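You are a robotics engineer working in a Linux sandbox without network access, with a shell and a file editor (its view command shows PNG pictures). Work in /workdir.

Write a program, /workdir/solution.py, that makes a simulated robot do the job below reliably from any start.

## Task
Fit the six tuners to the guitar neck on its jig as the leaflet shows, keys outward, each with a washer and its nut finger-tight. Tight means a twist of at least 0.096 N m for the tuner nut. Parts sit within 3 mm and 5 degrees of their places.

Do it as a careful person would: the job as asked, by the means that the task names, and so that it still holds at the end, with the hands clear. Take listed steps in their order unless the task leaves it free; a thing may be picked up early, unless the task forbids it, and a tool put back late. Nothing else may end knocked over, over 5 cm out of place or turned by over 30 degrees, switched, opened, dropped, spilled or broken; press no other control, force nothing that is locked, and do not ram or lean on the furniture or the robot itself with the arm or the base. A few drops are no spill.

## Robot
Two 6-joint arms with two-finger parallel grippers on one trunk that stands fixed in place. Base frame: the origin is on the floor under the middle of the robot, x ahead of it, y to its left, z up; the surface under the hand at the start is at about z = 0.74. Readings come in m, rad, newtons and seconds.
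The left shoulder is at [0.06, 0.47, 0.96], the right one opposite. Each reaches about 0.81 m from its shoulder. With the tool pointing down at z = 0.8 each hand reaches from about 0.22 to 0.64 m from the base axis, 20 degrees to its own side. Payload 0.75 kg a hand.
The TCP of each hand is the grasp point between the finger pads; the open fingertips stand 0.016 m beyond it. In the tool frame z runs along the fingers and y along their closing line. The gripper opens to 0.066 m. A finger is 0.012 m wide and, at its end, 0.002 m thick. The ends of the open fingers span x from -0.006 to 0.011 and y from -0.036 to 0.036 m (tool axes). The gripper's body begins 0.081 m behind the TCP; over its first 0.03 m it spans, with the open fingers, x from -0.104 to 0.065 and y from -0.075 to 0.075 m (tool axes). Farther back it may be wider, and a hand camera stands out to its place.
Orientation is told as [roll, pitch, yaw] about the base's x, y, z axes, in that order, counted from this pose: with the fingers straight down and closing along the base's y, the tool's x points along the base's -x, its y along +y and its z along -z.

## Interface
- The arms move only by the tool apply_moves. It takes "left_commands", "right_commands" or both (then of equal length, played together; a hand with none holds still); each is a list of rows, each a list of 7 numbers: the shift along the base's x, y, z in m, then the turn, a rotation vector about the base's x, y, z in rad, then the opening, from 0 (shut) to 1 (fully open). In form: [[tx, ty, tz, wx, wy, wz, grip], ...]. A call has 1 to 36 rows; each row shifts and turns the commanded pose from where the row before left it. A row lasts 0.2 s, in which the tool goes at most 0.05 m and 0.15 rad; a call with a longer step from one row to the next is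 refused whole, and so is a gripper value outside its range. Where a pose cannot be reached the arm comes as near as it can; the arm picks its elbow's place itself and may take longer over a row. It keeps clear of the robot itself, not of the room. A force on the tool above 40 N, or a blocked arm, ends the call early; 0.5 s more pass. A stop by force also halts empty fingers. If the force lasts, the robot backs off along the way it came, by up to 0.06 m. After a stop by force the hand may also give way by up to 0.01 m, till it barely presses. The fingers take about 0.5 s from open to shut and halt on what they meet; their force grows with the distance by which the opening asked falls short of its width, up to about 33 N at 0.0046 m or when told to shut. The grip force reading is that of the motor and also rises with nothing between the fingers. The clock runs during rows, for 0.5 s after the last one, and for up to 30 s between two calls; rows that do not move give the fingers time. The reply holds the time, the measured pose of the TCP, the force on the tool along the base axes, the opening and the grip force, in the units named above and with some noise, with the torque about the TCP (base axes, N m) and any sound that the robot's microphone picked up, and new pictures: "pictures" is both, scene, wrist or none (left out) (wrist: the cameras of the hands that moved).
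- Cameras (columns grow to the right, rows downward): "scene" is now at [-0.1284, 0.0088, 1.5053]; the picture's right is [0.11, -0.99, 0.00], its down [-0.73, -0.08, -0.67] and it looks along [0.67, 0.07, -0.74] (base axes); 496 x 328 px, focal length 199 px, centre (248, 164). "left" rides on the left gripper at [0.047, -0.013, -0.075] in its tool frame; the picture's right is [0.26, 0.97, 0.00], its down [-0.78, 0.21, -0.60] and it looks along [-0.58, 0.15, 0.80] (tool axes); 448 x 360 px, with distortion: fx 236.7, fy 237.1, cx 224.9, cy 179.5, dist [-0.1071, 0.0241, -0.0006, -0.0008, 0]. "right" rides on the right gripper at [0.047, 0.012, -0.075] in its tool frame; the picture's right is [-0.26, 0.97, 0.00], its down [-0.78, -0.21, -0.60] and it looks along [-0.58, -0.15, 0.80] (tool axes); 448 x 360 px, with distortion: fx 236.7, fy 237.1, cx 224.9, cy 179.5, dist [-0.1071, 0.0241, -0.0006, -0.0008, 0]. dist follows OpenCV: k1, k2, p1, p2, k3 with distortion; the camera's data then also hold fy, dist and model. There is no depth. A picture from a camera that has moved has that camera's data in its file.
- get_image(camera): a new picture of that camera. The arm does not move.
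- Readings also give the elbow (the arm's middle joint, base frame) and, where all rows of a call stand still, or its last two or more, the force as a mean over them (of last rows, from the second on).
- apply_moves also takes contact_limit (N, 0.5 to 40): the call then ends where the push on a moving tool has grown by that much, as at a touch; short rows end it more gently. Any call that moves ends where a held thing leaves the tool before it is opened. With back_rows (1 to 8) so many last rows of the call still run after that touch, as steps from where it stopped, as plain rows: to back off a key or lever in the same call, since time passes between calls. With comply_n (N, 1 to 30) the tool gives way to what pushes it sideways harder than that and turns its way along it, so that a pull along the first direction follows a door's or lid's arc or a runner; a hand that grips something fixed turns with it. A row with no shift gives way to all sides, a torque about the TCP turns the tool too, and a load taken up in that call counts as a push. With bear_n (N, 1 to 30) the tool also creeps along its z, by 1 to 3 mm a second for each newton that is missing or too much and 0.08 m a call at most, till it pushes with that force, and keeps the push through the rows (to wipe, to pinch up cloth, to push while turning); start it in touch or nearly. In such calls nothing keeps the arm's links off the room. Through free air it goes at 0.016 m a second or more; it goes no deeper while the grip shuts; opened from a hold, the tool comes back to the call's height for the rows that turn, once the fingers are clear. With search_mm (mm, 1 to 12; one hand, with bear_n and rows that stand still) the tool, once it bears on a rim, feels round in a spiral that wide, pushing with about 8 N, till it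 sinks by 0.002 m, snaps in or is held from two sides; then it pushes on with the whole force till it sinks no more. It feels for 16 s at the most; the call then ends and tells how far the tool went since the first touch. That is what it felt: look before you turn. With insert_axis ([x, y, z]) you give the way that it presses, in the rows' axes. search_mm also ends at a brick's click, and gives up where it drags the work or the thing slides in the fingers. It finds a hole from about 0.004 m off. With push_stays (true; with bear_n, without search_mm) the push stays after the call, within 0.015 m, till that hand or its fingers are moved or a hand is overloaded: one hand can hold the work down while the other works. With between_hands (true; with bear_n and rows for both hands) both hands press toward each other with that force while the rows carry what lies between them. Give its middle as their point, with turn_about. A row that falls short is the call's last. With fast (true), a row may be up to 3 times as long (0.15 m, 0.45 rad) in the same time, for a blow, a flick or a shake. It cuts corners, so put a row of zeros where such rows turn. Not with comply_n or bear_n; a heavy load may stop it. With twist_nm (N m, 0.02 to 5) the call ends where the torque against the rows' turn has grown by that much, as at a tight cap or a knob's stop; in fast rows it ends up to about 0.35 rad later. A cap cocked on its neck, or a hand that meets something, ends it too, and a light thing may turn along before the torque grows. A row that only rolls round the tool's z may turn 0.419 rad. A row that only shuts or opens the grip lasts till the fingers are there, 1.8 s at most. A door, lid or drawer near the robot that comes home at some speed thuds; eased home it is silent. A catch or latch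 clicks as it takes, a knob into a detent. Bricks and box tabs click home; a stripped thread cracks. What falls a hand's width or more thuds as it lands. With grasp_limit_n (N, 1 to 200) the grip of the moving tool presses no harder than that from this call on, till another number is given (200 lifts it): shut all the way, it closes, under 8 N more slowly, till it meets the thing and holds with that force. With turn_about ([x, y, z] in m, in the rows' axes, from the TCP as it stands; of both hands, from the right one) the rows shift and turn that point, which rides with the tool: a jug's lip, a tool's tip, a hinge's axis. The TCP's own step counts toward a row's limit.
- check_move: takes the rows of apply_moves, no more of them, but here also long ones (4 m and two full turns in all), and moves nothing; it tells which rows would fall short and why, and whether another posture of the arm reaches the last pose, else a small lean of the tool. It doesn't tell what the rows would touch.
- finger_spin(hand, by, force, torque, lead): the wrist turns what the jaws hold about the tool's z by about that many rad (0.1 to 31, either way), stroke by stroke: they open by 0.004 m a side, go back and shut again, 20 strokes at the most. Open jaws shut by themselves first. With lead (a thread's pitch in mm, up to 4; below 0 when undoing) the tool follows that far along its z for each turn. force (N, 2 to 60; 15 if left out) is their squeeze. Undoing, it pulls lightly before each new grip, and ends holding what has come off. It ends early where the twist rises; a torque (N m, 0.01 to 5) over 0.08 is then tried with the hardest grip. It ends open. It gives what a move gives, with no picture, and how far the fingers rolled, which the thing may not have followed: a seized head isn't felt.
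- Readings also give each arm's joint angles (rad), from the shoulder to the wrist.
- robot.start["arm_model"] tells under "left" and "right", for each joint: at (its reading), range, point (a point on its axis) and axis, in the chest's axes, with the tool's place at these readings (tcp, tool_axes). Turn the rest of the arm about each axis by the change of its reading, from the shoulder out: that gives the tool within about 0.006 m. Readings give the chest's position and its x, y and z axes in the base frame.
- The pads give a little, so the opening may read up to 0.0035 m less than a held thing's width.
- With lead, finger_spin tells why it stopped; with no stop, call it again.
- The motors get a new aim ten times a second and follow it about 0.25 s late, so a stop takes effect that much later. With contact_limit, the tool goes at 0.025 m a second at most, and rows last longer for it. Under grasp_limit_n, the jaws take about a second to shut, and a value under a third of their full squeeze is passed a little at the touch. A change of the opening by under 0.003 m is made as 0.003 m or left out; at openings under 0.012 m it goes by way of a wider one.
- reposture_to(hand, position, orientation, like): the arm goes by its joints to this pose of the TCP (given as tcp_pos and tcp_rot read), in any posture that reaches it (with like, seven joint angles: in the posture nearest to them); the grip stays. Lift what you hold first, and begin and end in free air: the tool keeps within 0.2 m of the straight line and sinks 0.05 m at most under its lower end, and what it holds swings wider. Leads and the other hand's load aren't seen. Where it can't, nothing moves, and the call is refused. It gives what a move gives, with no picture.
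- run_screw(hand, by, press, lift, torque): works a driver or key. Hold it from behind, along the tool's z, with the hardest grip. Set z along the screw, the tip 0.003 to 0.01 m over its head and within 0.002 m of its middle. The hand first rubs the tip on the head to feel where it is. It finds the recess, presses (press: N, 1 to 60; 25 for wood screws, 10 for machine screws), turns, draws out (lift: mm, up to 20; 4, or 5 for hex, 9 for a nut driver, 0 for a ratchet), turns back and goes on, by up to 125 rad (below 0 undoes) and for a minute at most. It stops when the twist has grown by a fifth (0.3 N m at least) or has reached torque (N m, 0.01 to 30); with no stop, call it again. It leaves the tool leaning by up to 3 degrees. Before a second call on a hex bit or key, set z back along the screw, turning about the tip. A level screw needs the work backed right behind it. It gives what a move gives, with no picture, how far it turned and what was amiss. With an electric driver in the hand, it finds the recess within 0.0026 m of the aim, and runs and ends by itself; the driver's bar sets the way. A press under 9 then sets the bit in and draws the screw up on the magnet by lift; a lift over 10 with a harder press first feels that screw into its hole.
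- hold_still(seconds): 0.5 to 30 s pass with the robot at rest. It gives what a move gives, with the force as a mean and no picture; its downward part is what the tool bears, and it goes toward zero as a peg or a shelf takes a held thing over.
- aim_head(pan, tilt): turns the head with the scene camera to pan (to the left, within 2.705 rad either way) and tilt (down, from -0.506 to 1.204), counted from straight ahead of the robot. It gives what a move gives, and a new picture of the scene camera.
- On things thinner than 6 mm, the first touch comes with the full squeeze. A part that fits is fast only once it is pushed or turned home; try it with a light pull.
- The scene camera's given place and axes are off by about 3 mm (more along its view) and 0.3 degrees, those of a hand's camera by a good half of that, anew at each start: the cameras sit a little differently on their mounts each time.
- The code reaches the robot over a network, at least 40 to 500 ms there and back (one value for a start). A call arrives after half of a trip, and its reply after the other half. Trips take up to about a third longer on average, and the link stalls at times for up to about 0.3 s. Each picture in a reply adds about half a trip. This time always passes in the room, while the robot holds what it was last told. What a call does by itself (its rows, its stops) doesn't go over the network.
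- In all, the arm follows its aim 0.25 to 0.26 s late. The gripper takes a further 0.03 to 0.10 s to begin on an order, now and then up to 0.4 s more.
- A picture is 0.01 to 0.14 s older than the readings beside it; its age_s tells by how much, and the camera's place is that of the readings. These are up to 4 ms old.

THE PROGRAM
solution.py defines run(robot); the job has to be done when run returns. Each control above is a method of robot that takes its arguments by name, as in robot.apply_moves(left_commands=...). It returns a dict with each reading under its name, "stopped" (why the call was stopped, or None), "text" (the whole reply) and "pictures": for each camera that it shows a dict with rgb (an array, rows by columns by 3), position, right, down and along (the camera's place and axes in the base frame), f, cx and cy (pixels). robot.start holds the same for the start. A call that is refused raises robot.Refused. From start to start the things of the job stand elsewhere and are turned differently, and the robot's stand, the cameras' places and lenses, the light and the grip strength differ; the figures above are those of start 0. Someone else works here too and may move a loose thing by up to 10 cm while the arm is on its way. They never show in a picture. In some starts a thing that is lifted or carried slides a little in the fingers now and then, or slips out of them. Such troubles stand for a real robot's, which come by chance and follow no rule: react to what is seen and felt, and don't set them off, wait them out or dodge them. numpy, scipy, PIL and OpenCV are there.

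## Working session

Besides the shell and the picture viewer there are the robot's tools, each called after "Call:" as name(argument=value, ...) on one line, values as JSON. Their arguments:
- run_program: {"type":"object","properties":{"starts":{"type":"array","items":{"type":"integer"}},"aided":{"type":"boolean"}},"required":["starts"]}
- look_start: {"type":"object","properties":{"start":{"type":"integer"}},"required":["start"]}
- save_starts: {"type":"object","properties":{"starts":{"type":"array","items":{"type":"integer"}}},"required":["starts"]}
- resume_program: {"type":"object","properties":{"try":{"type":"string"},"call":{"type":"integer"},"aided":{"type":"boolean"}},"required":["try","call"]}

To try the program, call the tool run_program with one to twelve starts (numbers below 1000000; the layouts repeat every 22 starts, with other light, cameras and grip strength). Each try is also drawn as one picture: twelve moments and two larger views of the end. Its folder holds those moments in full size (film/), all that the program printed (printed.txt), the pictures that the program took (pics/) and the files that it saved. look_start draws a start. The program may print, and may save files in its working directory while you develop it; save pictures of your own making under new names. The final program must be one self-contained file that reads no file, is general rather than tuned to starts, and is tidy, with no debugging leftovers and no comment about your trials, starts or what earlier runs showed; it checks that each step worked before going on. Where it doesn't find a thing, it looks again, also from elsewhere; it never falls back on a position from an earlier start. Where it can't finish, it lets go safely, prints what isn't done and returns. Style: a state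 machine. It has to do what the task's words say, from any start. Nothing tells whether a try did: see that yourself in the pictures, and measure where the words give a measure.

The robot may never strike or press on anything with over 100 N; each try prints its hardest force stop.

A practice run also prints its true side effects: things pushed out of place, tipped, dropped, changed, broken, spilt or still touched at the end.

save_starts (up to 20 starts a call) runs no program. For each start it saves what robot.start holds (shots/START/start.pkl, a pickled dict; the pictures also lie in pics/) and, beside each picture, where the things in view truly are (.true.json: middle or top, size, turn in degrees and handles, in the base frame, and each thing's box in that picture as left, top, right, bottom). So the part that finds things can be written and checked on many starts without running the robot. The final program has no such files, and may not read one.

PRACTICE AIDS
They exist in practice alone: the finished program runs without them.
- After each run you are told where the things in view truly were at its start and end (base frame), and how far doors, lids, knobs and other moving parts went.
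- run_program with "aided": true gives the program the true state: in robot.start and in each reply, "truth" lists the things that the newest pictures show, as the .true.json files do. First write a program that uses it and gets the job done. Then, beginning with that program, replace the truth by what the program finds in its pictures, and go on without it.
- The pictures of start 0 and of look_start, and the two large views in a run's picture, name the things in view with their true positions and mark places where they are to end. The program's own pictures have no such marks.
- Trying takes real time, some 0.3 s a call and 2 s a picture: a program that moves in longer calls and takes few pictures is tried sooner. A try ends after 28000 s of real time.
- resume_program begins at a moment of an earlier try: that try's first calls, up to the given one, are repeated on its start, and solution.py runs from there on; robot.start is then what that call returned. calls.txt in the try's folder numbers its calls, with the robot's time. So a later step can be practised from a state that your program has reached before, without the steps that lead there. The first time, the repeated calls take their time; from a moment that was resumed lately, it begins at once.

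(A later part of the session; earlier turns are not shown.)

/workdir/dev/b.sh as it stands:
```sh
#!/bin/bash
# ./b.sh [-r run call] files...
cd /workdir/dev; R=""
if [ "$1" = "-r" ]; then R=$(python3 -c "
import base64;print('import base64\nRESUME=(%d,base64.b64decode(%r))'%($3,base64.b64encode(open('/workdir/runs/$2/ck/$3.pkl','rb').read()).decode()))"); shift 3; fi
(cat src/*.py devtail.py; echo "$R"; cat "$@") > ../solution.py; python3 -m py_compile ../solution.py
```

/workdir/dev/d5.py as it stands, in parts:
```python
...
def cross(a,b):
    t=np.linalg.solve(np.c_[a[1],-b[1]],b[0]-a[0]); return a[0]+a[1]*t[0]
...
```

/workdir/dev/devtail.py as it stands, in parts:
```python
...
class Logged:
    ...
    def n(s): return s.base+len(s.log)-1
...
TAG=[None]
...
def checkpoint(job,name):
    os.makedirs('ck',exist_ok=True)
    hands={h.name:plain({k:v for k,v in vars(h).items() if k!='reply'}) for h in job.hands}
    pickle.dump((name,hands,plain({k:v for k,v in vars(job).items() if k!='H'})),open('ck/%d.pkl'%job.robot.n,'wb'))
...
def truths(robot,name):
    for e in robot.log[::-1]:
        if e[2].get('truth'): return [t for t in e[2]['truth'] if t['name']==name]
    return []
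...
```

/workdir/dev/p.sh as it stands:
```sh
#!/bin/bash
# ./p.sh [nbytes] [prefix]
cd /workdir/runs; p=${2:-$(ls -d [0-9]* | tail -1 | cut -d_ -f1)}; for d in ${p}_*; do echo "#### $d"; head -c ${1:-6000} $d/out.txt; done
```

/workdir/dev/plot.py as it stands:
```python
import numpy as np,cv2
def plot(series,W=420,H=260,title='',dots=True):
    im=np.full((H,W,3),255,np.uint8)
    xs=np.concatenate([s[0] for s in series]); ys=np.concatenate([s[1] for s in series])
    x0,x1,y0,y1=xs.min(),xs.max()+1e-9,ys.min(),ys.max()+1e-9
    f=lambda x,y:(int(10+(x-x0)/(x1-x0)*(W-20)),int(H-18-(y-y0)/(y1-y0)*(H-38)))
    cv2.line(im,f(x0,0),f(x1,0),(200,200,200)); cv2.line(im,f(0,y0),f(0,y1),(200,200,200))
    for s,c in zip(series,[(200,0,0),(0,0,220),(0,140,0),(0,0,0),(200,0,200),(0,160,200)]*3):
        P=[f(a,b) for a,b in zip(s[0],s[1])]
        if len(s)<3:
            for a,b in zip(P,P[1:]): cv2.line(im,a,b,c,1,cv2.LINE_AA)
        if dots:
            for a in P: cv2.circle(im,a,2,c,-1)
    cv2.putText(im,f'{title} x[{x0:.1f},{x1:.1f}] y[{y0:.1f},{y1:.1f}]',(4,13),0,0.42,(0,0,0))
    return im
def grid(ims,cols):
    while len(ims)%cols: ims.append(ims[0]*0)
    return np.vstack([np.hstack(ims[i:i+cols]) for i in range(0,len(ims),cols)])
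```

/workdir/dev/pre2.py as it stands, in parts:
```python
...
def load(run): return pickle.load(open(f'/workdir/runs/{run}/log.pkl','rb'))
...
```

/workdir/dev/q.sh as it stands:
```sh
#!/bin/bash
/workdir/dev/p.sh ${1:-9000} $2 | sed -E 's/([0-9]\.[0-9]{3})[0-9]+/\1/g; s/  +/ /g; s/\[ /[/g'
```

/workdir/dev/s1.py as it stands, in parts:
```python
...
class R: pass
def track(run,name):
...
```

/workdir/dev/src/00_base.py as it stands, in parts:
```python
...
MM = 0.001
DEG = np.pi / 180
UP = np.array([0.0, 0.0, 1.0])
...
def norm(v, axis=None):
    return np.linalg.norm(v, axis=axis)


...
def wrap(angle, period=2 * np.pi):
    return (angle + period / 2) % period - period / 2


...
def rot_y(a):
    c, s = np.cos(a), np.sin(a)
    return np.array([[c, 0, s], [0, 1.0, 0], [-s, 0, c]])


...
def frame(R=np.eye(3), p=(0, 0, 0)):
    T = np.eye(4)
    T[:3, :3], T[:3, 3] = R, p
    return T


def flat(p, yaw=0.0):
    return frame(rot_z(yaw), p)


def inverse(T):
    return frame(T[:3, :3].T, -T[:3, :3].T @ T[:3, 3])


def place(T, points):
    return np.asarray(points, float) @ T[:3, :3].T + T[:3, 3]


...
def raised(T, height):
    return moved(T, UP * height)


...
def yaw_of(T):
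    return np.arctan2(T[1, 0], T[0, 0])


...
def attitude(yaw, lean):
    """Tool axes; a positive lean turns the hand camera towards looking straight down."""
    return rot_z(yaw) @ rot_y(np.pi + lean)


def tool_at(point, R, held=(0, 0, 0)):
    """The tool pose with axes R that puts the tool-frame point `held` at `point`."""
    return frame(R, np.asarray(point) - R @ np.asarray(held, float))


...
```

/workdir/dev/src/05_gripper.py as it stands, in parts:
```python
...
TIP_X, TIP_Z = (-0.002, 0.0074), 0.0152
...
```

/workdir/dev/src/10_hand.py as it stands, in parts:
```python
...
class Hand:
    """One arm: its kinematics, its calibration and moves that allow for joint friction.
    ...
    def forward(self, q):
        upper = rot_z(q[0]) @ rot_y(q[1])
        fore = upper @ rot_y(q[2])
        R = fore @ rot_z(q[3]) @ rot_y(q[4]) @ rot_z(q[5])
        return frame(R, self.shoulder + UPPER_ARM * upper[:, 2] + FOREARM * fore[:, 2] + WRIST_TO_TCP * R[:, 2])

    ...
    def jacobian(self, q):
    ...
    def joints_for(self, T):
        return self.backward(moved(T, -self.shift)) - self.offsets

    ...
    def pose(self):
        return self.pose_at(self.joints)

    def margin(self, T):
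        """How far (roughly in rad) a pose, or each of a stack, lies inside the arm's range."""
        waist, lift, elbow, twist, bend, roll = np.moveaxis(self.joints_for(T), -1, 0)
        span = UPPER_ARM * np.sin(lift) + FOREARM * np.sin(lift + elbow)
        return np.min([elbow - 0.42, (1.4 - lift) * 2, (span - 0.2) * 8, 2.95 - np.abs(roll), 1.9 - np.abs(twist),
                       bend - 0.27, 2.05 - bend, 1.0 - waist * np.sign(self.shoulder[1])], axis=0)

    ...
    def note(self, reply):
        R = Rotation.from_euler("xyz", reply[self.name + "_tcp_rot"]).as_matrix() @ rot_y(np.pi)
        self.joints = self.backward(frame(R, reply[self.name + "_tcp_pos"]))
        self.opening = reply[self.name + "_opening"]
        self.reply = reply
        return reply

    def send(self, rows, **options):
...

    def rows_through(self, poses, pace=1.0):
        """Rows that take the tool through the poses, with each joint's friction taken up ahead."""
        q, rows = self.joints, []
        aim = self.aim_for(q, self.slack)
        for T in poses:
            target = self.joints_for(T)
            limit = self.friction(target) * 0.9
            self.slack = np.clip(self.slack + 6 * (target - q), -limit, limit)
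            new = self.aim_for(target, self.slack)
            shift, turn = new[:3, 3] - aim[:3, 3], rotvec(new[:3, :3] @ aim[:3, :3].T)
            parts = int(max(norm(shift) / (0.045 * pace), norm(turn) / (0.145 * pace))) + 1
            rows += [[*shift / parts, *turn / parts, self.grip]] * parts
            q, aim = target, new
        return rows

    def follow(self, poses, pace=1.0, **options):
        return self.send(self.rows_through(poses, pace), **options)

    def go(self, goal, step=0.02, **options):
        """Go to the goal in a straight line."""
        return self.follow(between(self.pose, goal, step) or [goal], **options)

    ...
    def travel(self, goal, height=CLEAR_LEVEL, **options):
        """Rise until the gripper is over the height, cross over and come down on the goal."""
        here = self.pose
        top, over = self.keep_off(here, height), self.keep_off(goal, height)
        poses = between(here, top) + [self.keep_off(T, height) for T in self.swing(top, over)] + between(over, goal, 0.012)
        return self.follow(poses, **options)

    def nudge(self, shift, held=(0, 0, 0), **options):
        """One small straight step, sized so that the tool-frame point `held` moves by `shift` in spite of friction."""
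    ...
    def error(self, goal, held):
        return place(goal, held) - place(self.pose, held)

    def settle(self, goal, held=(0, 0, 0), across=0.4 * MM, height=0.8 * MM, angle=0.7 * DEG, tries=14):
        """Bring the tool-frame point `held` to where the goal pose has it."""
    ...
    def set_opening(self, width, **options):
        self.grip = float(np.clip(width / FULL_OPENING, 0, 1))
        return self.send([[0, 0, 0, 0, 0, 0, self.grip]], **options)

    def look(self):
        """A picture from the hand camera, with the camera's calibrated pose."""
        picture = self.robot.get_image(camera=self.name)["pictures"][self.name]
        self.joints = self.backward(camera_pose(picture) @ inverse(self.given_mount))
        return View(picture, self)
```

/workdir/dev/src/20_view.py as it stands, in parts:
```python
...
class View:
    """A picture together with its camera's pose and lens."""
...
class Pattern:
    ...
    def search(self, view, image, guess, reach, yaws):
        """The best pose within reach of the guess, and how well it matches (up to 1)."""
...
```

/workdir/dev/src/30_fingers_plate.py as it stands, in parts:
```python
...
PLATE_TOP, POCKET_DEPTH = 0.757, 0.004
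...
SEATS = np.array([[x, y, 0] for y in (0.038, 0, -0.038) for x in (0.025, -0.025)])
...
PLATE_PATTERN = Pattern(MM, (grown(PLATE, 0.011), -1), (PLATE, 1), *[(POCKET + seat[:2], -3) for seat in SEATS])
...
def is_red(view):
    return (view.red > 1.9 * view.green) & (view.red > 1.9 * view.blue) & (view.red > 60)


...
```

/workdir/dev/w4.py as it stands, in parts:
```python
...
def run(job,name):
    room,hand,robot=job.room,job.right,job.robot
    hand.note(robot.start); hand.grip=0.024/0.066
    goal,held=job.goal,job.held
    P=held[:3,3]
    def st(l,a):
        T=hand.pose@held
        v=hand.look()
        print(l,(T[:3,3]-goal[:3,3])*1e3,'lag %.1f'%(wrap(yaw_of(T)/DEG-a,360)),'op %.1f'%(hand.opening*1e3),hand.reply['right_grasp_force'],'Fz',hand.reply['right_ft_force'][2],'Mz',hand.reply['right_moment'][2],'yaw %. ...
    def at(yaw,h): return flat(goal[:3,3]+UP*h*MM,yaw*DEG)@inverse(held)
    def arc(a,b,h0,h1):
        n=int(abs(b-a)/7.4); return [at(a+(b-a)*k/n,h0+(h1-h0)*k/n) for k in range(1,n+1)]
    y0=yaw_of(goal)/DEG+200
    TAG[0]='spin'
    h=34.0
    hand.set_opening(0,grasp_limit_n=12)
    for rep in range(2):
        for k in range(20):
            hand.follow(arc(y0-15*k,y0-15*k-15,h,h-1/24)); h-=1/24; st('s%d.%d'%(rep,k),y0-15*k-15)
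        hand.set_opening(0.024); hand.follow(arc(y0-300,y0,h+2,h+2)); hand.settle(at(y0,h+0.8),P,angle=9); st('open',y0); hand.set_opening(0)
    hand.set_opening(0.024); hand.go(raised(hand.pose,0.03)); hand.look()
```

```bash
cd /workdir/dev; cat > s3.py <<'EOF'
from s1 import *
for run,name in (('023_start7','right'),('023_start13','left'),('025_start7','right')):
  o=track(run,name); L=load(run); r=R(); r.start=L[0][2]; h=Hand(r,name)
  for back in (0,0.1,0.1997):
    X=[];Y=[];Z=[]
    for a,b in zip(o,o[1:]):
        if b[1]==1 and b[2]==0 and abs(a[7]-b[7])<1e-3:
            def tau(x):
                w=np.r_[L[x[0]][2][name+'_ft_force'],L[x[0]][2][name+'_moment']]; J=h.jacobian(x[3])
                Jv=J[:3]+np.cross(J[3:].T,-back*h.forward(x[3])[:3,2]).T
                return np.r_[Jv[:,:3].T@w[:3],J[3:,3:].T@w[3:]]
            X.append((b[4]-a[4])*1e3); Y.append(tau(b)-tau(a))
    X,Y=map(np.array,(X,Y)); print(run,len(X),back)
    for j in range(3):
        c=np.linalg.lstsq(X[:,[0,1,2,4]],Y[:,j],rcond=None)[0]
        print('  ',j,c.round(3).tolist(),'sd %.2f res %.2f'%(Y[:,j].std(),(Y[:,j]-X[:,[0,1,2,4]]@c).std()))
EOF
python3 s3.py 2>/dev/null
```

```text
023_start7 160 0
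   0 [-0.078, 0.001, 0.013, 0.025] sd 0.68 res 0.50
   1 [-0.012, -0.157, -0.248, -0.133] sd 1.86 res 1.03
   2 [-0.023, -0.043, -0.395, -0.291] sd 3.32 res 1.54
023_start7 160 0.1
   0 [-0.073, 0.002, 0.008, 0.018] sd 0.59 res 0.41
   1 [-0.006, -0.17, -0.138, -0.042] sd 1.30 res 0.65
   2 [-0.017, -0.056, -0.284, -0.2] sd 2.28 res 1.07
023_start7 160 0.1997
   0 [-0.067, 0.003, 0.003, 0.011] sd 0.54 res 0.37
   1 [0.0, -0.182, -0.028, 0.049] sd 1.49 res 0.51
   2 [-0.01, -0.069, -0.174, -0.109] sd 1.30 res 0.64
023_start13 206 0
   0 [-0.091, 0.005, 0.021, 0.021] sd 0.85 res 0.48
   1 [0.031, -0.128, -0.305, -0.266] sd 2.35 res 1.13
   2 [0.045, -0.026, -0.439, -0.463] sd 4.42 res 1.73
023_start13 206 0.1
   0 [-0.085, 0.006, 0.014, 0.011] sd 0.78 res 0.44
   1 [0.016, -0.144, -0.158, -0.099] sd 1.07 res 0.62
   2 [0.029, -0.042, -0.292, -0.296] sd 2.75 res 1.11
023_start13 206 0.1997
   0 [-0.078, 0.008, 0.006, 0.002] sd 0.71 res 0.41
   1 [0.0, -0.161, -0.011, 0.067] sd 1.56 res 0.55
   2 [0.013, -0.058, -0.145, -0.13] sd 1.13 res 0.52
025_start7 70 0
   0 [-0.069, -0.002, -0.012, 0.008] sd 0.52 res 0.35
   1 [0.008, -0.068, -0.161, -0.037] sd 1.30 res 0.67
   2 [0.024, 0.034, -0.319, -0.169] sd 3.19 res 1.16
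025_start7 70 0.1
   0 [-0.069, -0.003, -0.009, 0.009] sd 0.52 res 0.35
   1 [0.003, -0.096, -0.075, 0.013] sd 0.66 res 0.47
   2 [0.019, 0.006, -0.233, -0.119] sd 2.23 res 0.83
025_start7 70 0.1997
   0 [-0.069, -0.004, -0.006, 0.01] sd 0.52 res 0.36
   1 [-0.002, -0.124, 0.011, 0.063] sd 1.03 res 0.47
   2 [0.014, -0.022, -0.148, -0.069] sd 1.28 res 0.52
```

```bash
cd /workdir/dev; python3 - <<'EOF'
s=open('w4.py').read()
s=s[:s.index("    TAG[0]='spin'")]+'''    TAG[0]='spin'
    h=33.6
    for rep,F in enumerate((12,12,200)):
        hand.set_opening(0.032); hand.follow(arc(y0-(300 if rep==0 else 180),y0,h+6,h+6)); st('back',y0); hand.settle(at(y0,h+4),P,angle=9); hand.settle(at(y0,h),P,angle=9,height=0.5*MM); st('open',y0); hand.set_opening(0,grasp_limit_n=F); st('shut',y0)
        for k in range(18):
            hand.follow([at(y0-10*k-5,h),at(y0-10*k-10,h)]); st('s%d.%d'%(rep,k),y0-10*k-10)
    hand.set_opening(0.024); hand.go(raised(hand.pose,0.03)); hand.look()
'''
s=s.replace("hand.grip=0.024/0.066","hand.grip=0")
open('w5.py','w').write(s)
EOF
./b.sh -r 025_start7 502 w5.py
```

```text
(no output)
```

Call:
resume_program(try="028_start7", call=708, aided=true)

```text
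start 7: the program ran to its end; ended at 1029 s after 196 calls; force stops 8, the hardest at 53 N; side effects: none; picture: runs/029_start7/film.png
truly, at the start (base frame, m): guitar neck middle [0.248, 0.327, 0.754], turned -87.0 degrees; tuner middle [0.549, -0.098, 0.762], turned -51.0 degrees; fibre washer middle [0.427, -0.203, 0.761], turned -97.0 degrees; tuner middle [0.401, -0.385, 0.762], turned 83.0 degrees; fibre washer middle [0.461, -0.207, 0.761], turned -97.0 degrees; tuner middle [0.337, -0.317, 0.762], turned -59.0 degrees; fibre washer middle [0.495, -0.211, 0.761], turned -97.0 degrees; tuner middle [0.335, -0.176, 0.762], turned 41.0 degrees; fibre washer middle [0.423, -0.237, 0.761], turned -97.0 degrees; tuner middle [0.64, -0.169, 0.762], turned 9.0 degrees; fibre washer middle [0.457, -0.241, 0.761], turned -97.0 degrees; tuner middle [0.282, -0.406, 0.762], turned -30.0 degrees; tuner nut middle [0.419, -0.271, 0.763], turned -97.0 degrees; tuner nut middle [0.453, -0.275, 0.763], turned -97.0 degrees; tuner nut middle [0.487, -0.278, 0.763], turned -97.0 degrees; tuner nut middle [0.415, -0.304, 0.763], turned -97.0 degrees
truly, at the end (base frame, m): guitar neck middle [0.394, 0.197, 0.778], turned -90.0 degrees; tuner middle [0.354, -0.034, 0.774], turned -90.0 degrees; tuner middle [0.432, -0.034, 0.774], turned 90.0 degrees; tuner middle [0.432, 0.004, 0.774], turned 90.0 degrees; tuner middle [0.354, 0.004, 0.774], turned -90.0 degrees; fibre washer middle [0.423, -0.237, 0.761], turned -96.0 degrees; tuner middle [0.354, -0.072, 0.774], turned -90.0 degrees; peg board middle [0.454, -0.258, 0.752], turned -96.0 degrees; tuner leaflet middle [0.7, 0.165, 0.873], turned -85.0 degrees; tail block middle [0.358, 0.895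, 0.76], turned 0.0 degrees; neck block middle [0.458, 0.89, 0.76], turned 0.0 degrees
```

```bash
cd /workdir/dev; ./q.sh
```

```text
#### 029_start7
back [-27.83 2.93 29.36] lag -0.1 op 32.5 0.4 Fz 5.6 Mz -0.37 yaw 103 [(0.783, 0, 165.0)]
 [507] apply_moves stopped: stopped in row 1 (right hand): the force on the tool passed its limit at 40 N (the readings are from after the stop); the commande
 [509] apply_moves stopped: stopped in row 1 (right hand): the force on the tool passed its limit at 40 N (the readings are from after the stop); the commande
open [0.06 -0.03 33.84] lag 3.4 op 32.5 0.1 Fz -2.7 Mz -0.04 yaw 106 [(0.783, 0, 165.0)]
shut [-0.47 0.18 34.22] lag 3.2 op 13.6 11.6 Fz 0.0 Mz -0.02 yaw 106 [(0.783, 0, 166.0)]
s0.0 [-0.82 0.91 33.35] lag 0.2 op 13.6 11.4 Fz -1.2 Mz 0.07 yaw 93 [(0.783, 0, 154.0)]
s0.1 [-0.71 1.09 33.68] lag 0.2 op 13.6 11.0 Fz -4.3 Mz 0.04 yaw 83 [(0.783, 0, 144.0)]
s0.2 [-0.47 1.31 34.25] lag 0.0 op 13.6 10.9 Fz -1.2 Mz 0.11 yaw 73 [(0.784, 1, 134.0)]
s0.3 [0.24 1.7 34.22] lag 0.1 op 13.6 11.4 Fz 3.5 Mz 0.09 yaw 63 [(0.784, 1, 127.0)]
s0.4 [0.07 1.47 33.33] lag 0.3 op 13.9 12.1 Fz 0.5 Mz 0.18 yaw 53 [(0.783, 0, 118.0)]
s0.5 [0.52 0.95 33.17] lag -0.1 op 14.3 12.9 Fz -0.7 Mz 0.14 yaw 43 [(0.783, 0, 116.0)]
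s0.6 [0.9 0.14 33.29] lag 0.0 op 14.9 11.1 Fz 0.0 Mz 0.17 yaw 33 [(0.783, 0, 112.0)]
s0.7 [1.59 -1.32 33.02] lag -0.2 op 14.3 10.0 Fz 5.7 Mz 0.07 yaw 23 [(0.783, 0, 112.0)]
s0.8 [0.78 -2.7 32.92] lag -0.4 op 13.0 10.7 Fz 2.1 Mz 0.22 yaw 13 [(0.783, 0, 112.0)]
s0.9 [0.56 -3.6 32.87] lag 0.2 op 12.4 10.9 Fz 8.1 Mz 0.18 yaw 3 [(0.783, 0, 111.0)]
 [549] apply_moves stopped: stopped in row 2 (right hand): the force on the tool passed its limit at 40 N (the readings are from after the stop); the commande
s0.10 [0.18 -5.48 33.01] lag 2.7 op 11.2 7.3 Fz 2.3 Mz -0.1 yaw -4 [(0.783, 0, 107.0)]
s0.11 [-1.92 -6.42 32.95] lag -0.4 op 5.6 11.1 Fz 9.7 Mz 0.16 yaw -17 [(0.783, 0, 107.0)]
s0.12 [-2.84 -6.42 32.67] lag -0.3 op 4.0 10.8 Fz 18.3 Mz -0.01 yaw -27 [(0.783, 0, 107.0)]
 [555] apply_moves stopped: stopped in row 2 (right hand): the force on the tool passed its limit at 53 N (the readings are from after the stop); the commande
s0.13 [-4.35 -7.45 33.12] lag 1.1 op 0.9 6.9 Fz 2.9 Mz -0.11 yaw -36 [(0.783, 0, 105.0)]
s0.14 [-3.46 -8.06 32.75] lag 0.4 op 0.0 17.9 Fz 14.0 Mz 0.29 yaw -47 []
s0.15 [-3.95 -7.53 32.58] lag 0.0 op 0.0 18.1 Fz 21.6 Mz 0.13 yaw -57 []
 [561] apply_moves stopped: stopped in row 2 (right hand): the force on the tool passed its limit at 47 N (the readings are from after the stop); the commande
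s0.16 [-5.31 -8.04 33.1 ] lag 6.7 op 0.0 18.0 Fz 2.9 Mz -0.1 yaw -60 []
s0.17 [-6.71 -6.55 33. ] lag 0.8 op 0.0 18.2 Fz 12.9 Mz 0.18 yaw -76 []
 [565] apply_moves stopped: stopped in row 1 (right hand): the force on the tool passed its limit at 49 N (the readings are from after the stop); the commande
back [0.41 1.34 42.92] lag -0.3 op 31.9 0.0 Fz -0.7 Mz -0.14 yaw 103 [(0.783, 0, 103.0)]
open [-0.36 -0.64 32.84] lag 0.3 op 31.9 0.1 Fz -0.7 Mz 0.02 yaw 103 [(0.783, 0, 103.0)]
shut [-1.16 -0.15 33.33] lag 0.2 op 13.6 10.8 Fz 0.2 Mz -0.04 yaw 103 [(0.783, 0, 103.0)]
s1.0 [0.15 0.12 33.14] lag 0.5 op 14.3 13.3 Fz -0.8 Mz 0.18 yaw 94 [(0.783, 0, 103.0)]
s1.1 [1.13 0.93 33.49] lag -0.3 op 14.9 11.4 Fz -4.4 Mz 0.17 yaw 83 [(0.783, 0, 102.0)]
s1.2 [4.8 -0.73 33.93] lag -0.4 op 11.8 4.1 Fz -2.5 Mz 0.11 yaw 73 [(0.783, 1, 102.0)]
 [596] apply_moves stopped: stopped in row 1 (right hand): the held thing left the tool; the commanded pose is now the measured one
 [596] ['stopped in row 1 (right hand): the held thing left the tool; the commanded pose is now the measured one']
s1.3 [8.62 -0.13 36.11] lag 5.4 op 0.0 17.7 Fz 0.1 Mz -0.04 yaw 68 []
s1.4 [8.68 -0.8 35.64] lag -0.6 op 0.0 18.5 Fz 3.3 Mz 0.07 yaw 52 []
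s1.5 [8.42 -1.3 35.55] lag 0.0 op 0.0 18.2 Fz 5.1 Mz 0.1 yaw 43 []
s1.6 [7.26 -2.58 35.75] lag -0.3 op 0.0 17.8 Fz 7.7 Mz 0.22 yaw 33 []
s1.7 [6.4 -3.27 35.95] lag -0.4 op 0.0 18.1 Fz 8.5 Mz 0.14 yaw 23 []
s1.8 [6.9 -3.8 35.56] lag -0.5 op 0.0 18.2 Fz 12.5 Mz 0.21 yaw 13 []
s1.9 [7.13 -4.36 34.97] lag -0.5 op 0.0 17.7 Fz 13.9 Mz 0.15 yaw 3 []
s1.10 [7.65 -3.1 34.05] lag -0.1 op 0.0 18.3 Fz 15.4 Mz 0.28 yaw -7 [(0.783, 0, 102.0)]
s1.11 [7.41 -2.87 33.86] lag -0.9 op 0.0 17.8 Fz 15.3 Mz 0.09 yaw -18 [(0.783, 0, 103.0)]
s1.12 [7.16 -2.92 33.87] lag -0.4 op 0.0 18.1 Fz 14.4 Mz 0.12 yaw -27 [(0.783, 1, 103.0)]
 [616] apply_moves stopped: stopped in row 2 (right hand): the arm was blocked (hand on something outside); the commanded pose is now the measured one
s1.13 [8.33 -4.57 33.81] lag 1.0 op 0.0 18.1 Fz 0.6 Mz -0.06 yaw -36 [(0.783, 0, 103.0)]
s1.14 [8.03 -4.95 33.81] lag -0.2 op 0.0 17.9 Fz 4.7 Mz 0.11 yaw -47 [(0.783, 0, 103.0)]
s1.15 [7.86 -5.6 33.91] lag -0.5 op 0.0 17.7 Fz 1.4 Mz 0.22 yaw -57 [(0.783, 0, 103.0)]
s1.16 [7.48 -5.97 33.91] lag -0.6 op 0.0 18.2 Fz 3.6 Mz 0.21 yaw -68 [(0.783, 0, 103.0)]
s1.17 [7.37 -6.09 33.62] lag -0.6 op 0.0 17.8 Fz 8.4 Mz 0.23 yaw -78 [(0.783, 0, 103.0)]
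back [-28.1 34.28 45.11] lag 2.0 op 31.9 0.1 Fz 2.0 Mz -0.12 yaw 105 [(0.783, 0, 124.0)]
 [632] apply_moves stopped: stopped in row 1 (right hand): the arm was blocked (hand on something outside); the commanded pose is now the measured one
 [636] apply_moves stopped: stopped in row 1 (right hand): the arm was blocked (hand on something outside); the commanded pose is now the measured one
 [640] apply_moves stopped: stopped in row 1 (right hand): the force on the tool passed its limit at 40 N (the readings are from after the stop); the commande
 [644] ['right hand out of reach, approached as far as the arm can: row 1 (row 1: joint 6 at its end (1 is at the shoulder); short by 0.012 m and 0.017 rad)']
 [645] apply_moves stopped: stopped in row 1 (right hand): the arm was blocked (hand on something outside); the commanded pose is now the measured one
 [645] ['right hand out of reach, approached as far as the arm can: row 1 (row 1: joint 6 at its end (1 is at the shoulder); short by 0.011 m and 0.017 rad)']
 [646] ['right hand out of reach, approached as far as the arm can: row 1 (row 1: joint 6 at its end (1 is at the shoulder); short by 0.011 m and 0.017 rad)']
 [647] ['right hand out of reach, approached as far as the arm can: row 1 (row 1: joint 6 at its end (1 is at the shoulder); short by 0.012 m and 0.017 rad)']
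 [648] ['right hand out of reach, approached as far as the arm can: row 1 (row 1: joint 6 at its end (1 is at the shoulder); short by 0.012 m and 0.017 rad)']
 [649] ['right hand out of reach, approached as far as the arm can: row 1 (row 1: joint 6 at its end (1 is at the shoulder); short by 0.012 m and 0.017 rad)']
 [650] ['right hand out of reach, approached as far as the arm can: row 1 (row 1: joint 6 at its end (1 is at the shoulder); short by 0.012 m and 0.017 rad)']
 [651] ['right hand out of reach, approached as far as the arm can: row 1 (row 1: joint 6 at its end (1 is at the shoulder); short by 0.012 m and 0.017 rad)']
 [652] ['right hand out of reach, approached as far as the arm can: row 1 (row 1: joint 6 at its end (1 is at the shoulder); short by 0.011 m and 0.017 rad)']
 [653] ['right hand out of reach, approached as far as the arm can: row 1 (row 1: joint 6 at its end (1 is at the shoulder); short by 0.012 m and 0.017 rad)']
 [654] ['right hand out of reach, approached as far as the arm can: row 1 (row 1: joint 6 at its end (1 is at the shoulder); short by 0.011 m and 0.017 rad)']
 [655] apply_moves stopped: stopped in row 1 (right hand): the arm was blocked (hand on something outside); the commanded pose is now the measured one
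 [655] ['right hand out of reach, approached as far as the arm can: row 1 (row 1: joint 6 at its end (1 is at the shoulder); short by 0.011 m and 0.017 rad)']
 [656] ['right hand out of reach, approached as far as the arm can: row 1 (row 1: joint 6 at its end (1 is at the shoulder); short by 0.014 m and 0.017 rad)']
open [-15.26 17.79 40.96] lag 28.3 op 31.3 0.0 Fz 1.2 Mz -0.06 yaw 131 [(0.783, 0, 119.0)]
shut [-5.49 10.34 40.71] lag 27.2 op 0.0 16.6 Fz 0.8 Mz -0.07 yaw 130 [(0.783, 0, 119.0)]
s2.0 [-4.36 10.69 32.97] lag 0.9 op 0.0 16.5 Fz -1.3 Mz 0.15 yaw 94 [(0.783, 0, 119.0)]
s2.1 [-4.49 11.06 33.28] lag 0.7 op 0.0 16.4 Fz -6.8 Mz 0.24 yaw 84 [(0.783, 1, 119.0)]
s2.2 [-4.81 11.4 33.98] lag 0.8 op 0.0 16.6 Fz -8.4 Mz 0.28 yaw 74 [(0.783, 2, 119.0)]
s2.3 [-5.12 11.27 35.29] lag 1.2 op 0.0 16.2 Fz -12.9 Mz 0.3 yaw 64 [(0.783, 3, 119.0)]
s2.4 [-4.9 11.94 36.08] lag 1.3 op 0.0 16.3 Fz -12.6 Mz 0.39 yaw 54 [(0.784, 4, 119.0)]
s2.5 [9.74 -7.24 38.45] lag -0.9 op 0.0 16.4 Fz -1.9 Mz 0.06 yaw 42 [(0.783, 0, 103.0)]
s2.6 [9.3 -7.94 31.24] lag -0.2 op 0.0 16.3 Fz 12.1 Mz 0.1 yaw 33 []
s2.7 [7.92 -7.01 31.51] lag -0.7 op 0.0 16.7 Fz 3.4 Mz 0.19 yaw 22 []
s2.8 [6.71 -7.52 31.82] lag -0.8 op 0.0 16.5 Fz 2.6 Mz 0.17 yaw 12 []
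s2.9 [6.34 -7.88 31.84] lag -0.7 op 0.0 16.7 Fz 3.0 Mz 0.16 yaw 2 []
s2.10 [6.26 -7.94 31.73] lag -0.3 op 0.0 16.4 Fz 9.1 Mz 0.25 yaw -7 []
s2.11 [5.38 -8.71 31.93] lag -0.6 op 0
```

```bash
cd /workdir/runs; for d in 022_* 023_* 02[4-9]_*; do echo $d $(stat -c '%y' $d/solution.py | cut -c12-19) $(stat -c '%y' $d/film.png | cut -c12-19) $(stat -c '%y' $d/out.txt | cut -c12-19) $(ls -t $d/pics | tail -1 | xargs -I{} stat -c '%y' $d/pics/{} | cut -c12-19) $(tail -1 $d/calls.txt); done; ls /workdir/shots | head -30; python3 - <<'EOF'
import pickle
s=pickle.load(open('/workdir/shots/2/start.pkl','rb'))
print(s['arm_model']['right'])
EOF
```

```text
022_start0 03:01:01 00:00:00 03:01:07 00:00:00 3 8.4 s aim_head
022_start11 03:01:11 00:00:00 03:01:59 00:00:00 49 108.2 s get_image
022_start13 03:01:00 00:00:00 03:01:53 00:00:00 50 116.1 s get_image
022_start15 03:00:49 00:00:00 03:01:42 00:00:00 50 111.6 s get_image
022_start18 03:01:00 00:00:00 03:01:56 00:00:00 49 125.5 s get_image
022_start19 03:00:49 00:00:00 03:01:43 00:00:00 49 117.7 s get_image
022_start2 03:00:50 00:00:00 03:01:42 00:00:00 50 107.1 s get_image
022_start6 03:01:01 00:00:00 03:01:54 00:00:00 50 112.5 s get_image
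022_start8 03:00:50 00:00:00 03:01:45 00:00:00 50 117.3 s get_image
023_start13 03:06:34 00:00:00 03:09:47 00:00:00 285 383.5 s apply_moves
023_start7 03:06:33 00:00:00 03:10:05 00:00:00 299 405.9 s get_image
024_start7 03:11:08 00:00:00 03:13:58 00:00:00 390 497.0 s get_image
025_start7 03:19:21 00:00:00 03:21:10 00:00:00 502 602.8 s get_image
026_start7 03:24:11 00:00:00 03:28:29 00:00:00 534 956.5 s get_image
027_start7 03:29:27 00:00:00 03:31:28 00:00:00 623 773.5 s get_image
028_start7 03:32:51 00:00:00 03:36:27 00:00:00 731 869.9 s get_image
029_start7 03:38:43 00:00:00 03:42:51 00:00:00 904 1029.2 s get_image
0
1
10
11
12
13
14
15
16
17
18
19
2
3
4
5
6
7
8
9
{'at': [-0.60982, 0.03019, 0.0, 1.53606, -0.00227, 1.60291, -0.60842], 'range': [[-3.05433, 3.05433], [-1.81514, 1.22173], [0.0, 0.0], [0.03491, 3.10669], [-3.05433, 3.05433], [-1.8326, 2.19911], [-3.05433, 3.05433]], 'point': [[0.06, -0.47, -0.0481], [0.06, -0.47, 0.0], [0.06, -0.47, 0.0], [0.1162, -0.5093, 0.2981], [0.2801, -0.6238, 0.299], [0.3621, -0.6811, 0.2995], [0.3596, -0.6796, 0.1948]], 'axis': [[0.0, 0.0, 1.0], [0.5728, 0.8197, 0.0], [0.0, 0.0, 0.0], [0.5728, 0.8197, 0.0], [0.8197, -0.5728, 0.0047], [0.5728, 0.8197, -0.0023], [-0.0238, 0.0139, -0.9996]], 'slides': [False, False, False, False, False, False, False], 'tcp': [0.3574, -0.6783, 0.0998], 'tool_axes': [[-0.9997, 0.0022, 0.0231], [0.0025, 0.9999, 0.0138], [-0.023, 0.0139, -0.9996]]}
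```

```bash
cd /workdir/dev; cat > lay.py <<'EOF'
from pre2 import *
import json
out={}
for s in range(20):
    S=pickle.load(open(f'/workdir/shots/{s}/start.pkl','rb')); v=View(S['pictures']['scene'])
    P,sc=PLATE_PATTERN.search(v,is_red(v)*100.,flat([0.48,0,PLATE_TOP]),np.array([0.2,0.3]),(0,))
    T=[]
    for f in glob.glob(f'/workdir/shots/{s}/**/*.true.json',recursive=True):
        j=json.load(open(f)); T+=j if isinstance(j,list) else j.get('things',[])
    b=[t for t in T if t['name']=='peg board']; n=[t for t in T if t['name']=='guitar neck']
    sh={h:np.add(S['arm_model'][h]['point'][1],S['chest position']) for h in('left','right')}
    seats=place(P,SEATS); D={h:norm((seats-sh[h])[:,:2],1) for h in sh}
    bc=np.array(b[0]['centre']) if b else np.full(3,np.nan)
    print(s,'sc %.2f'%sc,(P[:2,3]*1e3).round(),'z',sh['left'][2].round(3),'R',(D['right']*1e3).astype(int),'L',(D['left']*1e3).astype(int),'best max %d'%(np.minimum(D['left'],D['right']).max()*1e3),'board',(bc[:2]*1e3).round(),b[0]['yaw'] if b else '', 'dR %.0f dL %.0f'%tuple(norm((bc-sh[h])[:2])*1e3 for h in('right','left')))
    out[s]=dict(plate=P,board=b[0] if b else None,neck=n[0] if n else None)
pickle.dump(out,open('lay.pkl','wb'))
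EOF
python3 lay.py
```

```text
0 sc 0.78 [551. -81.] z 0.96 R [669 632 646 607 624 583] L [727 693 754 721 783 751] best max 669 board [nan nan]  dR nan dL nan
1 sc 0.79 [494. -30.] z 0.96 R [662 629 635 600 610 573] L [651 617 679 646 707 676] best max 651 board [nan nan]  dR nan dL nan
2 sc 0.78 [452. 117.] z 0.96 R [751 724 719 692 689 660] L [522 483 546 509 571 536] best max 571 board [nan nan]  dR nan dL nan
3 sc 0.78 [501. -35.] z 0.96 R [663 629 637 601 612 575] L [659 625 687 654 715 683] best max 659 board [nan nan]  dR nan dL nan
4 sc 0.82 [440. -79.] z 0.96 R [589 556 562 528 537 500] L [652 622 682 653 713 685] best max 589 board [nan nan]  dR nan dL nan
5 sc 0.78 [448. -85.] z 0.96 R [591 557 564 529 539 502] L [661 631 691 663 722 695] best max 591 board [nan nan]  dR nan dL nan
6 sc 0.81 [393. 120.] z 0.96 R [722 699 690 665 657 632] L [475 438 500 466 528 495] best max 528 board [nan nan]  dR nan dL nan
7 sc 0.78 [389. -32.] z 0.96 R [593 564 563 533 534 502] L [583 554 614 587 645 619] best max 583 board [nan nan]  dR nan dL nan
8 sc 0.82 [436.  71.] z 0.96 R [704 677 673 644 643 613] L [539 503 565 531 593 560] best max 593 board [nan nan]  dR nan dL nan
9 sc 0.77 [442. -84.] z 0.96 R [587 554 561 525 535 498] L [657 627 687 659 718 691] best max 587 board [nan nan]  dR nan dL nan
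10 sc 0.78 [391. 117.] z 0.96 R [719 695 686 661 654 628] L [475 439 501 467 528 496] best max 528 board [nan nan]  dR nan dL nan
11 sc 0.81 [394. -32.] z 0.96 R [596 567 566 536 537 505] L [586 557 617 589 648 622] best max 586 board [nan nan]  dR nan dL nan
12 sc 0.78 [437.  22.] z 0.96 R [665 636 635 604 606 574] L [574 540 601 569 630 600] best max 606 board [nan nan]  dR nan dL nan
13 sc 0.75 [547.  19.] z 0.96 R [734 700 708 672 682 645] L [657 619 682 645 708 672] best max 682 board [nan nan]  dR nan dL nan
14 sc 0.75 [443.  69.] z 0.96 R [706 678 675 646 645 615] L [546 509 572 537 599 566] best max 599 board [nan nan]  dR nan dL nan
15 sc 0.84 [488.  65.] z 0.96 R [730 700 700 669 672 639] L [583 545 607 571 633 598] best max 633 board [nan nan]  dR nan dL nan
16 sc 0.71 [493. -35.] z 0.96 R [658 624 631 596 605 569] L [654 620 681 649 710 679] best max 654 board [nan nan]  dR nan dL nan
17 sc 0.80 [391.  26.] z 0.96 R [641 615 610 582 579 550] L [539 508 568 539 599 570] best max 579 board [nan nan]  dR nan dL nan
18 sc 0.82 [395. -33.] z 0.96 R [596 567 566 535 537 505] L [588 558 618 590 649 623] best max 588 board [nan nan]  dR nan dL nan
19 sc 0.78 [445.  19.] z 0.96 R [667 638 638 607 609 577] L [581 547 609 576 638 607] best max 609 board [nan nan]  dR nan dL nan
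```

```bash
cd /workdir/dev
python3 - <<'EOF'
import re
p='src/10_hand.py'; s=open(p).read()
s=s.replace('''    def rows_through(self, poses, pace=1.0):
        """Rows that take the tool through the poses, with each joint's friction taken up ahead."""
        q, rows = self.joints, []''','''    def rows_through(self, poses, pace=1.0, since=None):
        """Rows that take the tool through the poses, with each joint's friction taken up ahead.

        While something holds the tool back, the rows must go on from the pose last asked for, `since`.
        """
        q, rows = self.joints if since is None else self.joints_for(since), []''')
s=s.replace('''    def follow(self, poses, pace=1.0, **options):
        return self.send(self.rows_through(poses, pace), **options)''','''    def follow(self, poses, pace=1.0, since=None, **options):
        return self.send(self.rows_through(poses, pace, since), **options)''')
open(p,'w').write(s)
EOF
cat > w6.py <<'EOF'
PAD=np.array([0.0027,0,0.0092])
def tips_at(point,yaw,lean):
    return tool_at(point+UP*(0.006*np.cos(lean)+0.0047*abs(np.sin(lean))),attitude(yaw,lean),PAD)
def tr(robot,name):
    return [(t['centre'][2],t.get('tilt'),t.get('yaw')) for t in truths(robot,name) if t['centre'][2]>0.77]
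@dev
def run(job,name):
    room,hand,robot=job.room,job.right,job.robot
    goal,held=job.goal,job.held
    P=held[:3,3]; foot=goal[:3,3]
    def st(l):
        T=hand.pose; e=place(T,PAD)-foot; low=min(place(T,[[TIP_X[0],0,TIP_Z],[TIP_X[1],0,TIP_Z]])[:,2])-foot[2]
        print(l,'xy',e[:2]*1e3,'tip %.1f'%(low*1e3),'yaw %.1f'%(yaw_of(T@frame(rot_y(np.pi)))/DEG),'op %.1f'%(hand.opening*1e3),hand.reply['right_grasp_force'],'Fz',hand.reply['right_ft_force'][2],'M',hand.reply['right_moment'],tr(robot,'tuner nut'),'t',hand.reply['time'])
    for k in range(4):
        e=hand.error(goal@inverse(held),P); hand.nudge(np.r_[0.7*e[:2],-1.2*MM],P)
    st('down')
    hand.set_opening(0.03,grasp_limit_n=200); hand.go(raised(hand.pose,0.025))
    phase=yaw_of(hand.pose@frame(rot_y(np.pi)))/DEG
    lean=LEAN*DEG
    def at(a,h): return tips_at(foot+UP*h*MM,a*DEG,lean)
    def arc(a,b,h0,h1):
        n=int(abs(b-a)/7.6)+1; return [at(a+(b-a)*k/n,h0+(h1-h0)*k/n) for k in range(1,n+1)]
    mid=hand.joints[0]/DEG
    y0=mid+SPAN/2; y0+=wrap(phase-y0,60)
    print('y0',y0,[round(float(hand.margin(at(a,30))),2) for a in (y0,y0-SPAN/2,y0-SPAN)])
    hand.travel(at(y0,50)); hand.go(at(y0,36),0.005)
    turned_=0; TAG[0]='spin'
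    while turned_<2600:
        h=float(np.interp(turned_,[0,1800],[32.5,29.2]))
        n=robot.n; ok=hand.settle(at(y0,h),PAD,across=1.3*MM,height=np.interp(turned_,[900,1800],[1.6,0.7])*MM,angle=3*DEG); st('%d set %d'%(turned_,robot.n-n))
        if turned_%600==0: hand.look()
        start=hand.pose
        hand.set_opening(0)
        r=hand.follow(arc(y0,y0-SPAN,h-2,h-3),since=start,twist_nm=TW); st('      turned')
        if r['stopped']:
            for k in range(3): print(hand.note(robot.hold_still(seconds=0.5))['right_moment'])
            if turned_>1700: break
        now=yaw_of(hand.pose@frame(rot_y(np.pi)))/DEG; did=wrap(y0-now-SPAN/2,360)+SPAN/2
        turned_+=SPAN if not r['stopped'] else round(did)
        hand.set_opening(0.03)
        hand.follow(arc(y0-did,y0,h+3,h+1),since=None if r['stopped'] else at(y0-SPAN,h-3))
        if r['stopped']: y0+=wrap(now-y0,60)
    checkpoint(job,'choose_washer'); print('ck',robot.n)
    a=y0-wrap(y0-yaw_of(hand.pose@frame(rot_y(np.pi)))/DEG-180,360)-180; last=None
    for k in range(8):
        a-=3; T=at(a,h-2); hand.follow([T],since=last); last=T; st('more')
        print('   ',np.mean([hand.note(robot.hold_still(seconds=0.5))['right_moment'] for _ in range(3)],0))
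        if not 0.0125<hand.opening<0.0146: break
    hand.set_opening(0.03); hand.go(raised(hand.pose,0.03)); hand.look(); st('end')
EOF
echo "LEAN,SPAN,TW=0,240,0.1" > par.py; ./b.sh -r 025_start7 502 w6.py par.py
```

```text
(no output)
```

Call:
resume_program(try="025_start7", call=502, aided=true)

```text
start 7: the program ran to its end; ended at 869 s after 110 calls; force stops 0; side effects: none; picture: runs/030_start7/film.png
truly, at the start (base frame, m): guitar neck middle [0.248, 0.327, 0.754], turned -87.0 degrees; tuner middle [0.549, -0.098, 0.762], turned -51.0 degrees; fibre washer middle [0.427, -0.203, 0.761], turned -97.0 degrees; tuner middle [0.401, -0.385, 0.762], turned 83.0 degrees; fibre washer middle [0.461, -0.207, 0.761], turned -97.0 degrees; tuner middle [0.337, -0.317, 0.762], turned -59.0 degrees; fibre washer middle [0.495, -0.211, 0.761], turned -97.0 degrees; tuner middle [0.335, -0.176, 0.762], turned 41.0 degrees; fibre washer middle [0.423, -0.237, 0.761], turned -97.0 degrees; tuner middle [0.64, -0.169, 0.762], turned 9.0 degrees; fibre washer middle [0.457, -0.241, 0.761], turned -97.0 degrees; tuner middle [0.282, -0.406, 0.762], turned -30.0 degrees; tuner nut middle [0.419, -0.271, 0.763], turned -97.0 degrees; tuner nut middle [0.453, -0.275, 0.763], turned -97.0 degrees; tuner nut middle [0.487, -0.278, 0.763], turned -97.0 degrees; tuner nut middle [0.415, -0.304, 0.763], turned -97.0 degrees
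truly, at the end (base frame, m): guitar neck middle [0.393, 0.196, 0.778], turned -90.0 degrees; tuner middle [0.354, -0.034, 0.774], turned -90.0 degrees; fibre washer middle [0.368, -0.072, 0.779], turned -85.0 degrees; tuner middle [0.433, -0.034, 0.774], turned 90.0 degrees; tuner middle [0.433, 0.004, 0.774], turned 90.0 degrees; tuner middle [0.354, 0.004, 0.774], turned -90.0 degrees; tuner middle [0.354, -0.071, 0.774], turned -92.0 degrees; tuner middle [0.432, -0.072, 0.774], turned 90.0 degrees; tuner nut middle [0.368, -0.072, 0.783], turned -128.0 degrees; peg board middle [0.454, -0.258, 0.752], turned -96.0 degrees; tuner leaflet middle [0.7, 0.165, 0.873], turned -85.0 degrees; tail block middle [0.358, 0.895, 0.76], turned 0.0 degrees; neck block middle [0.458, 0.89, 0.76], turned 0.0 degrees
```

```bash
cd /workdir/dev; ./q.sh
```

```text
#### 030_start7
down xy [-4.05 0.81] tip 33.9 yaw -6.8 op 13.3 14.3 Fz 2.3 M [-0.15, 0.04, -0.08] [(0.789, 0, -97.0)] t 606.5
y0 172.942 [0.76, 0.76, 0.76]
0 set 1 xy [-0.5 0.43] tip 33.4 yaw 172.7 op 30.4 0.0 Fz 3.2 M [-0.04, 0.08, -0.14] [(0.789, 0, -97.0)] t 617.4
 turned xy [0.84 0.69] tip 31.9 yaw -66.8 op 13.3 22.9 Fz -0.2 M [0.0, -0.06, 0.17] [(0.788, 1, 23.0)] t 629.9
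240 set 3 xy [0.7 -0.09] tip 32.3 yaw 173.2 op 30.4 0.0 Fz -4.1 M [-0.1, -0.02, 0.13] [(0.788, 0, 24.0)] t 640.8
 turned xy [0.01 1.18] tip 31.7 yaw -66.7 op 13.3 23.2 Fz -1.4 M [-0.06, 0.01, 0.13] [(0.787, 0, 144.0)] t 652.5
480 set 3 xy [0.29 0.61] tip 32.4 yaw 173.5 op 30.4 0.0 Fz -1.0 M [-0.15, 0.07, 0.15] [(0.787, 0, 144.0)] t 663.6
 turned xy [-0.05 0.31] tip 30.8 yaw -67.2 op 13.3 22.8 Fz 0.2 M [0.07, -0.14, 0.14] [(0.787, 0, -97.0)] t 676.8
720 set 2 xy [-0.01 -0.06] tip 31.1 yaw 173.1 op 30.4 0.0 Fz -0.4 M [-0.1, 0.03, 0.15] [(0.787, 0, -97.0)] t 686.8
 turned xy [0.34 0.97] tip 30.6 yaw -66.9 op 13.3 22.8 Fz -3.7 M [-0.12, -0.02, 0.15] [(0.786, 1, 23.0)] t 697.7
960 set 2 xy [-0.01 -1.19] tip 29.8 yaw 173.3 op 30.4 0.1 Fz -3.3 M [-0.08, 0.04, 0.11] [(0.786, 0, 23.0)] t 707.7
 turned xy [0.24 0.38] tip 28.9 yaw -67.1 op 13.3 22.4 Fz -0.5 M [-0.07, 0.0, 0.16] [(0.785, 0, 144.0)] t 721.5
1200 set 3 xy [-0.03 -0.79] tip 30.3 yaw 173.2 op 30.4 0.1 Fz -3.1 M [0.07, -0.09, 0.12] [(0.785, 0, 144.0)] t 732.4
 turned xy [0.62 0.89] tip 29.8 yaw -67.0 op 13.3 22.7 Fz -0.4 M [-0.04, 0.18, 0.07] [(0.785, 1, -97.0)] t 744.2
1440 set 3 xy [-0.66 -0.21] tip 29.0 yaw 173.3 op 30.4 0.1 Fz -3.7 M [-0.08, 0.03, 0.12] [(0.785, 0, -97.0)] t 755.0
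 turned xy [0.21 0.14] tip 28.2 yaw -66.9 op 13.3 23.2 Fz -0.2 M [0.04, -0.08, 0.14] [(0.784, 1, 24.0)] t 767.2
1680 set 2 xy [0.83 -0.51] tip 29.5 yaw 173.3 op 30.4 0.0 Fz -4.0 M [0.06, -0.08, 0.06] [(0.784, 0, 24.0)] t 777.2
 turned xy [-0.53 1.34] tip 28.9 yaw -66.7 op 13.3 23.3 Fz -0.4 M [-0.08, -0.01, 0.14] [(0.783, 0, 144.0)] t 787.5
1920 set 3 xy [0.12 -0. ] tip 29.4 yaw 173.1 op 30.4 0.0 Fz -3.0 M [-0.04, -0.02, 0.16] [(0.783, 0, 144.0)] t 798.6
 turned xy [-0.01 1.12] tip 28.6 yaw -66.6 op 13.3 22.7 Fz -0.7 M [-0.05, 0.01, 0.24] [(0.783, 0, -96.0)] t 813.2
2160 set 2 xy [0.73 -0.87] tip 29.5 yaw 173.6 op 30.4 0.0 Fz -3.1 M [-0.14, 0.01, 0.16] [(0.783, 0, -96.0)] t 823.4
 [574] apply_moves stopped: stopped in row 4 (right hand): the torque grew by the amount asked; the commanded pose is now the measured one
 turned xy [0.33 0.34] tip 29.3 yaw 151.0 op 13.3 23.0 Fz -0.1 M [0.15, -0.01, -0.18] [(0.783, 0, -118.0)] t 826.7
[0.19, -0.03, -0.12]
[0.19, -0.03, -0.16]
[0.16, -0.02, -0.16]
ck 577
more xy [0.45 0.37] tip 29.1 yaw 148.8 op 13.3 23.1 Fz 8.2 M [-0.13, -0.01, 0.35] [(0.783, 0, -118.0)] t 831.2
 [-0.14 -0.04 0.22]
more xy [0.55 0.39] tip 29.1 yaw 146.4 op 13.3 22.7 Fz 7.2 M [-0.19, -0.02, 0.4] [(0.783, 0, -120.0)] t 835.6
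 [0.02 -0.17 0.24]
more xy [0.52 0.35] tip 29.1 yaw 143.0 op 13.6 22.6 Fz 7.1 M [-0.06, 0.18, 0.31] [(0.783, 0, -123.0)] t 840.1
 [0.09 0. 0.17]
more xy [0.55 0.34] tip 29.0 yaw 140.0 op 13.6 22.9 Fz 7.4 M [-0.13, 0.06, 0.36] [(0.783, 0, -125.0)] t 844.5
 [-0.01 -0.1 0.25]
more xy [0.64 0.43] tip 28.9 yaw 137.1 op 13.9 22.8 Fz 7.0 M [-0.17, 0.06, 0.37] [(0.783, 0, -125.0)] t 849.1
 [-0.01 -0.12 0.21]
more xy [0.62 0.45] tip 28.7 yaw 134.1 op 13.9 23.1 Fz 7.6 M [-0.22, 0.12, 0.3] [(0.783, 0, -126.0)] t 853.6
 [-0.14 -0.03 0.23]
more xy [0.69 0.31] tip 28.6 yaw 130.4 op 14.3 23.5 Fz 5.6 M [0.09, -0.01, 0.21] [(0.783, 0, -127.0)] t 858.0
 [0.15 -0.05 0.12]
more xy [0.59 0.31] tip 28.5 yaw 127.7 op 14.6 23.4 Fz 6.1 M [-0.17, 0.1, 0.3] [(0.783, 0, -127.0)] t 862.5
 [-0.08 -0.06 0.23]
end xy [-1.16 -2.9 ] tip 53.2 yaw 126.8 op 29.5 0.1 Fz -4.7 M [0.09, -0.03, 0.1] [(0.783, 0, -128.0)] t 868.2
```

```bash
cd /workdir/dev; echo "LEAN,SPAN,TW=-35,60,0.1" > par.py; ./b.sh -r 025_start7 502 w6.py par.py
```

```text
(no output)
```

Call:
resume_program(try="025_start7", call=502, aided=true)

```text
start 7: the program ran to its end; ended at 1068 s after 290 calls; force stops 0; side effects: nk washer1 on the floor; picture: runs/031_start7/film.png
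truly, at the start (base frame, m): guitar neck middle [0.248, 0.327, 0.754], turned -87.0 degrees; tuner middle [0.549, -0.098, 0.762], turned -51.0 degrees; fibre washer middle [0.427, -0.203, 0.761], turned -97.0 degrees; tuner middle [0.401, -0.385, 0.762], turned 83.0 degrees; fibre washer middle [0.461, -0.207, 0.761], turned -97.0 degrees; tuner middle [0.337, -0.317, 0.762], turned -59.0 degrees; fibre washer middle [0.495, -0.211, 0.761], turned -97.0 degrees; tuner middle [0.335, -0.176, 0.762], turned 41.0 degrees; fibre washer middle [0.423, -0.237, 0.761], turned -97.0 degrees; tuner middle [0.64, -0.169, 0.762], turned 9.0 degrees; fibre washer middle [0.457, -0.241, 0.761], turned -97.0 degrees; tuner middle [0.282, -0.406, 0.762], turned -30.0 degrees; tuner nut middle [0.419, -0.271, 0.763], turned -97.0 degrees; tuner nut middle [0.453, -0.275, 0.763], turned -97.0 degrees; tuner nut middle [0.487, -0.278, 0.763], turned -97.0 degrees; tuner nut middle [0.415, -0.304, 0.763], turned -97.0 degrees
truly, at the end (base frame, m): guitar neck middle [0.394, 0.196, 0.778], turned -90.0 degrees; tuner middle [0.354, -0.034, 0.774], turned -90.0 degrees; tuner middle [0.433, -0.034, 0.774], turned 90.0 degrees; tuner middle [0.433, 0.004, 0.774], turned 90.0 degrees; tuner middle [0.354, 0.004, 0.774], turned -90.0 degrees; tuner middle [0.354, -0.072, 0.774], turned -90.0 degrees; tuner middle [0.433, -0.072, 0.774], turned 90.0 degrees; tuner nut middle [0.368, -0.072, 0.783], turned -38.0 degrees; peg board middle [0.454, -0.258, 0.752], turned -96.0 degrees; tuner leaflet middle [0.7, 0.165, 0.873], turned -85.0 degrees; tail block middle [0.358, 0.895, 0.76], turned 0.0 degrees; neck block middle [0.458, 0.89, 0.76], turned 0.0 degrees
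```

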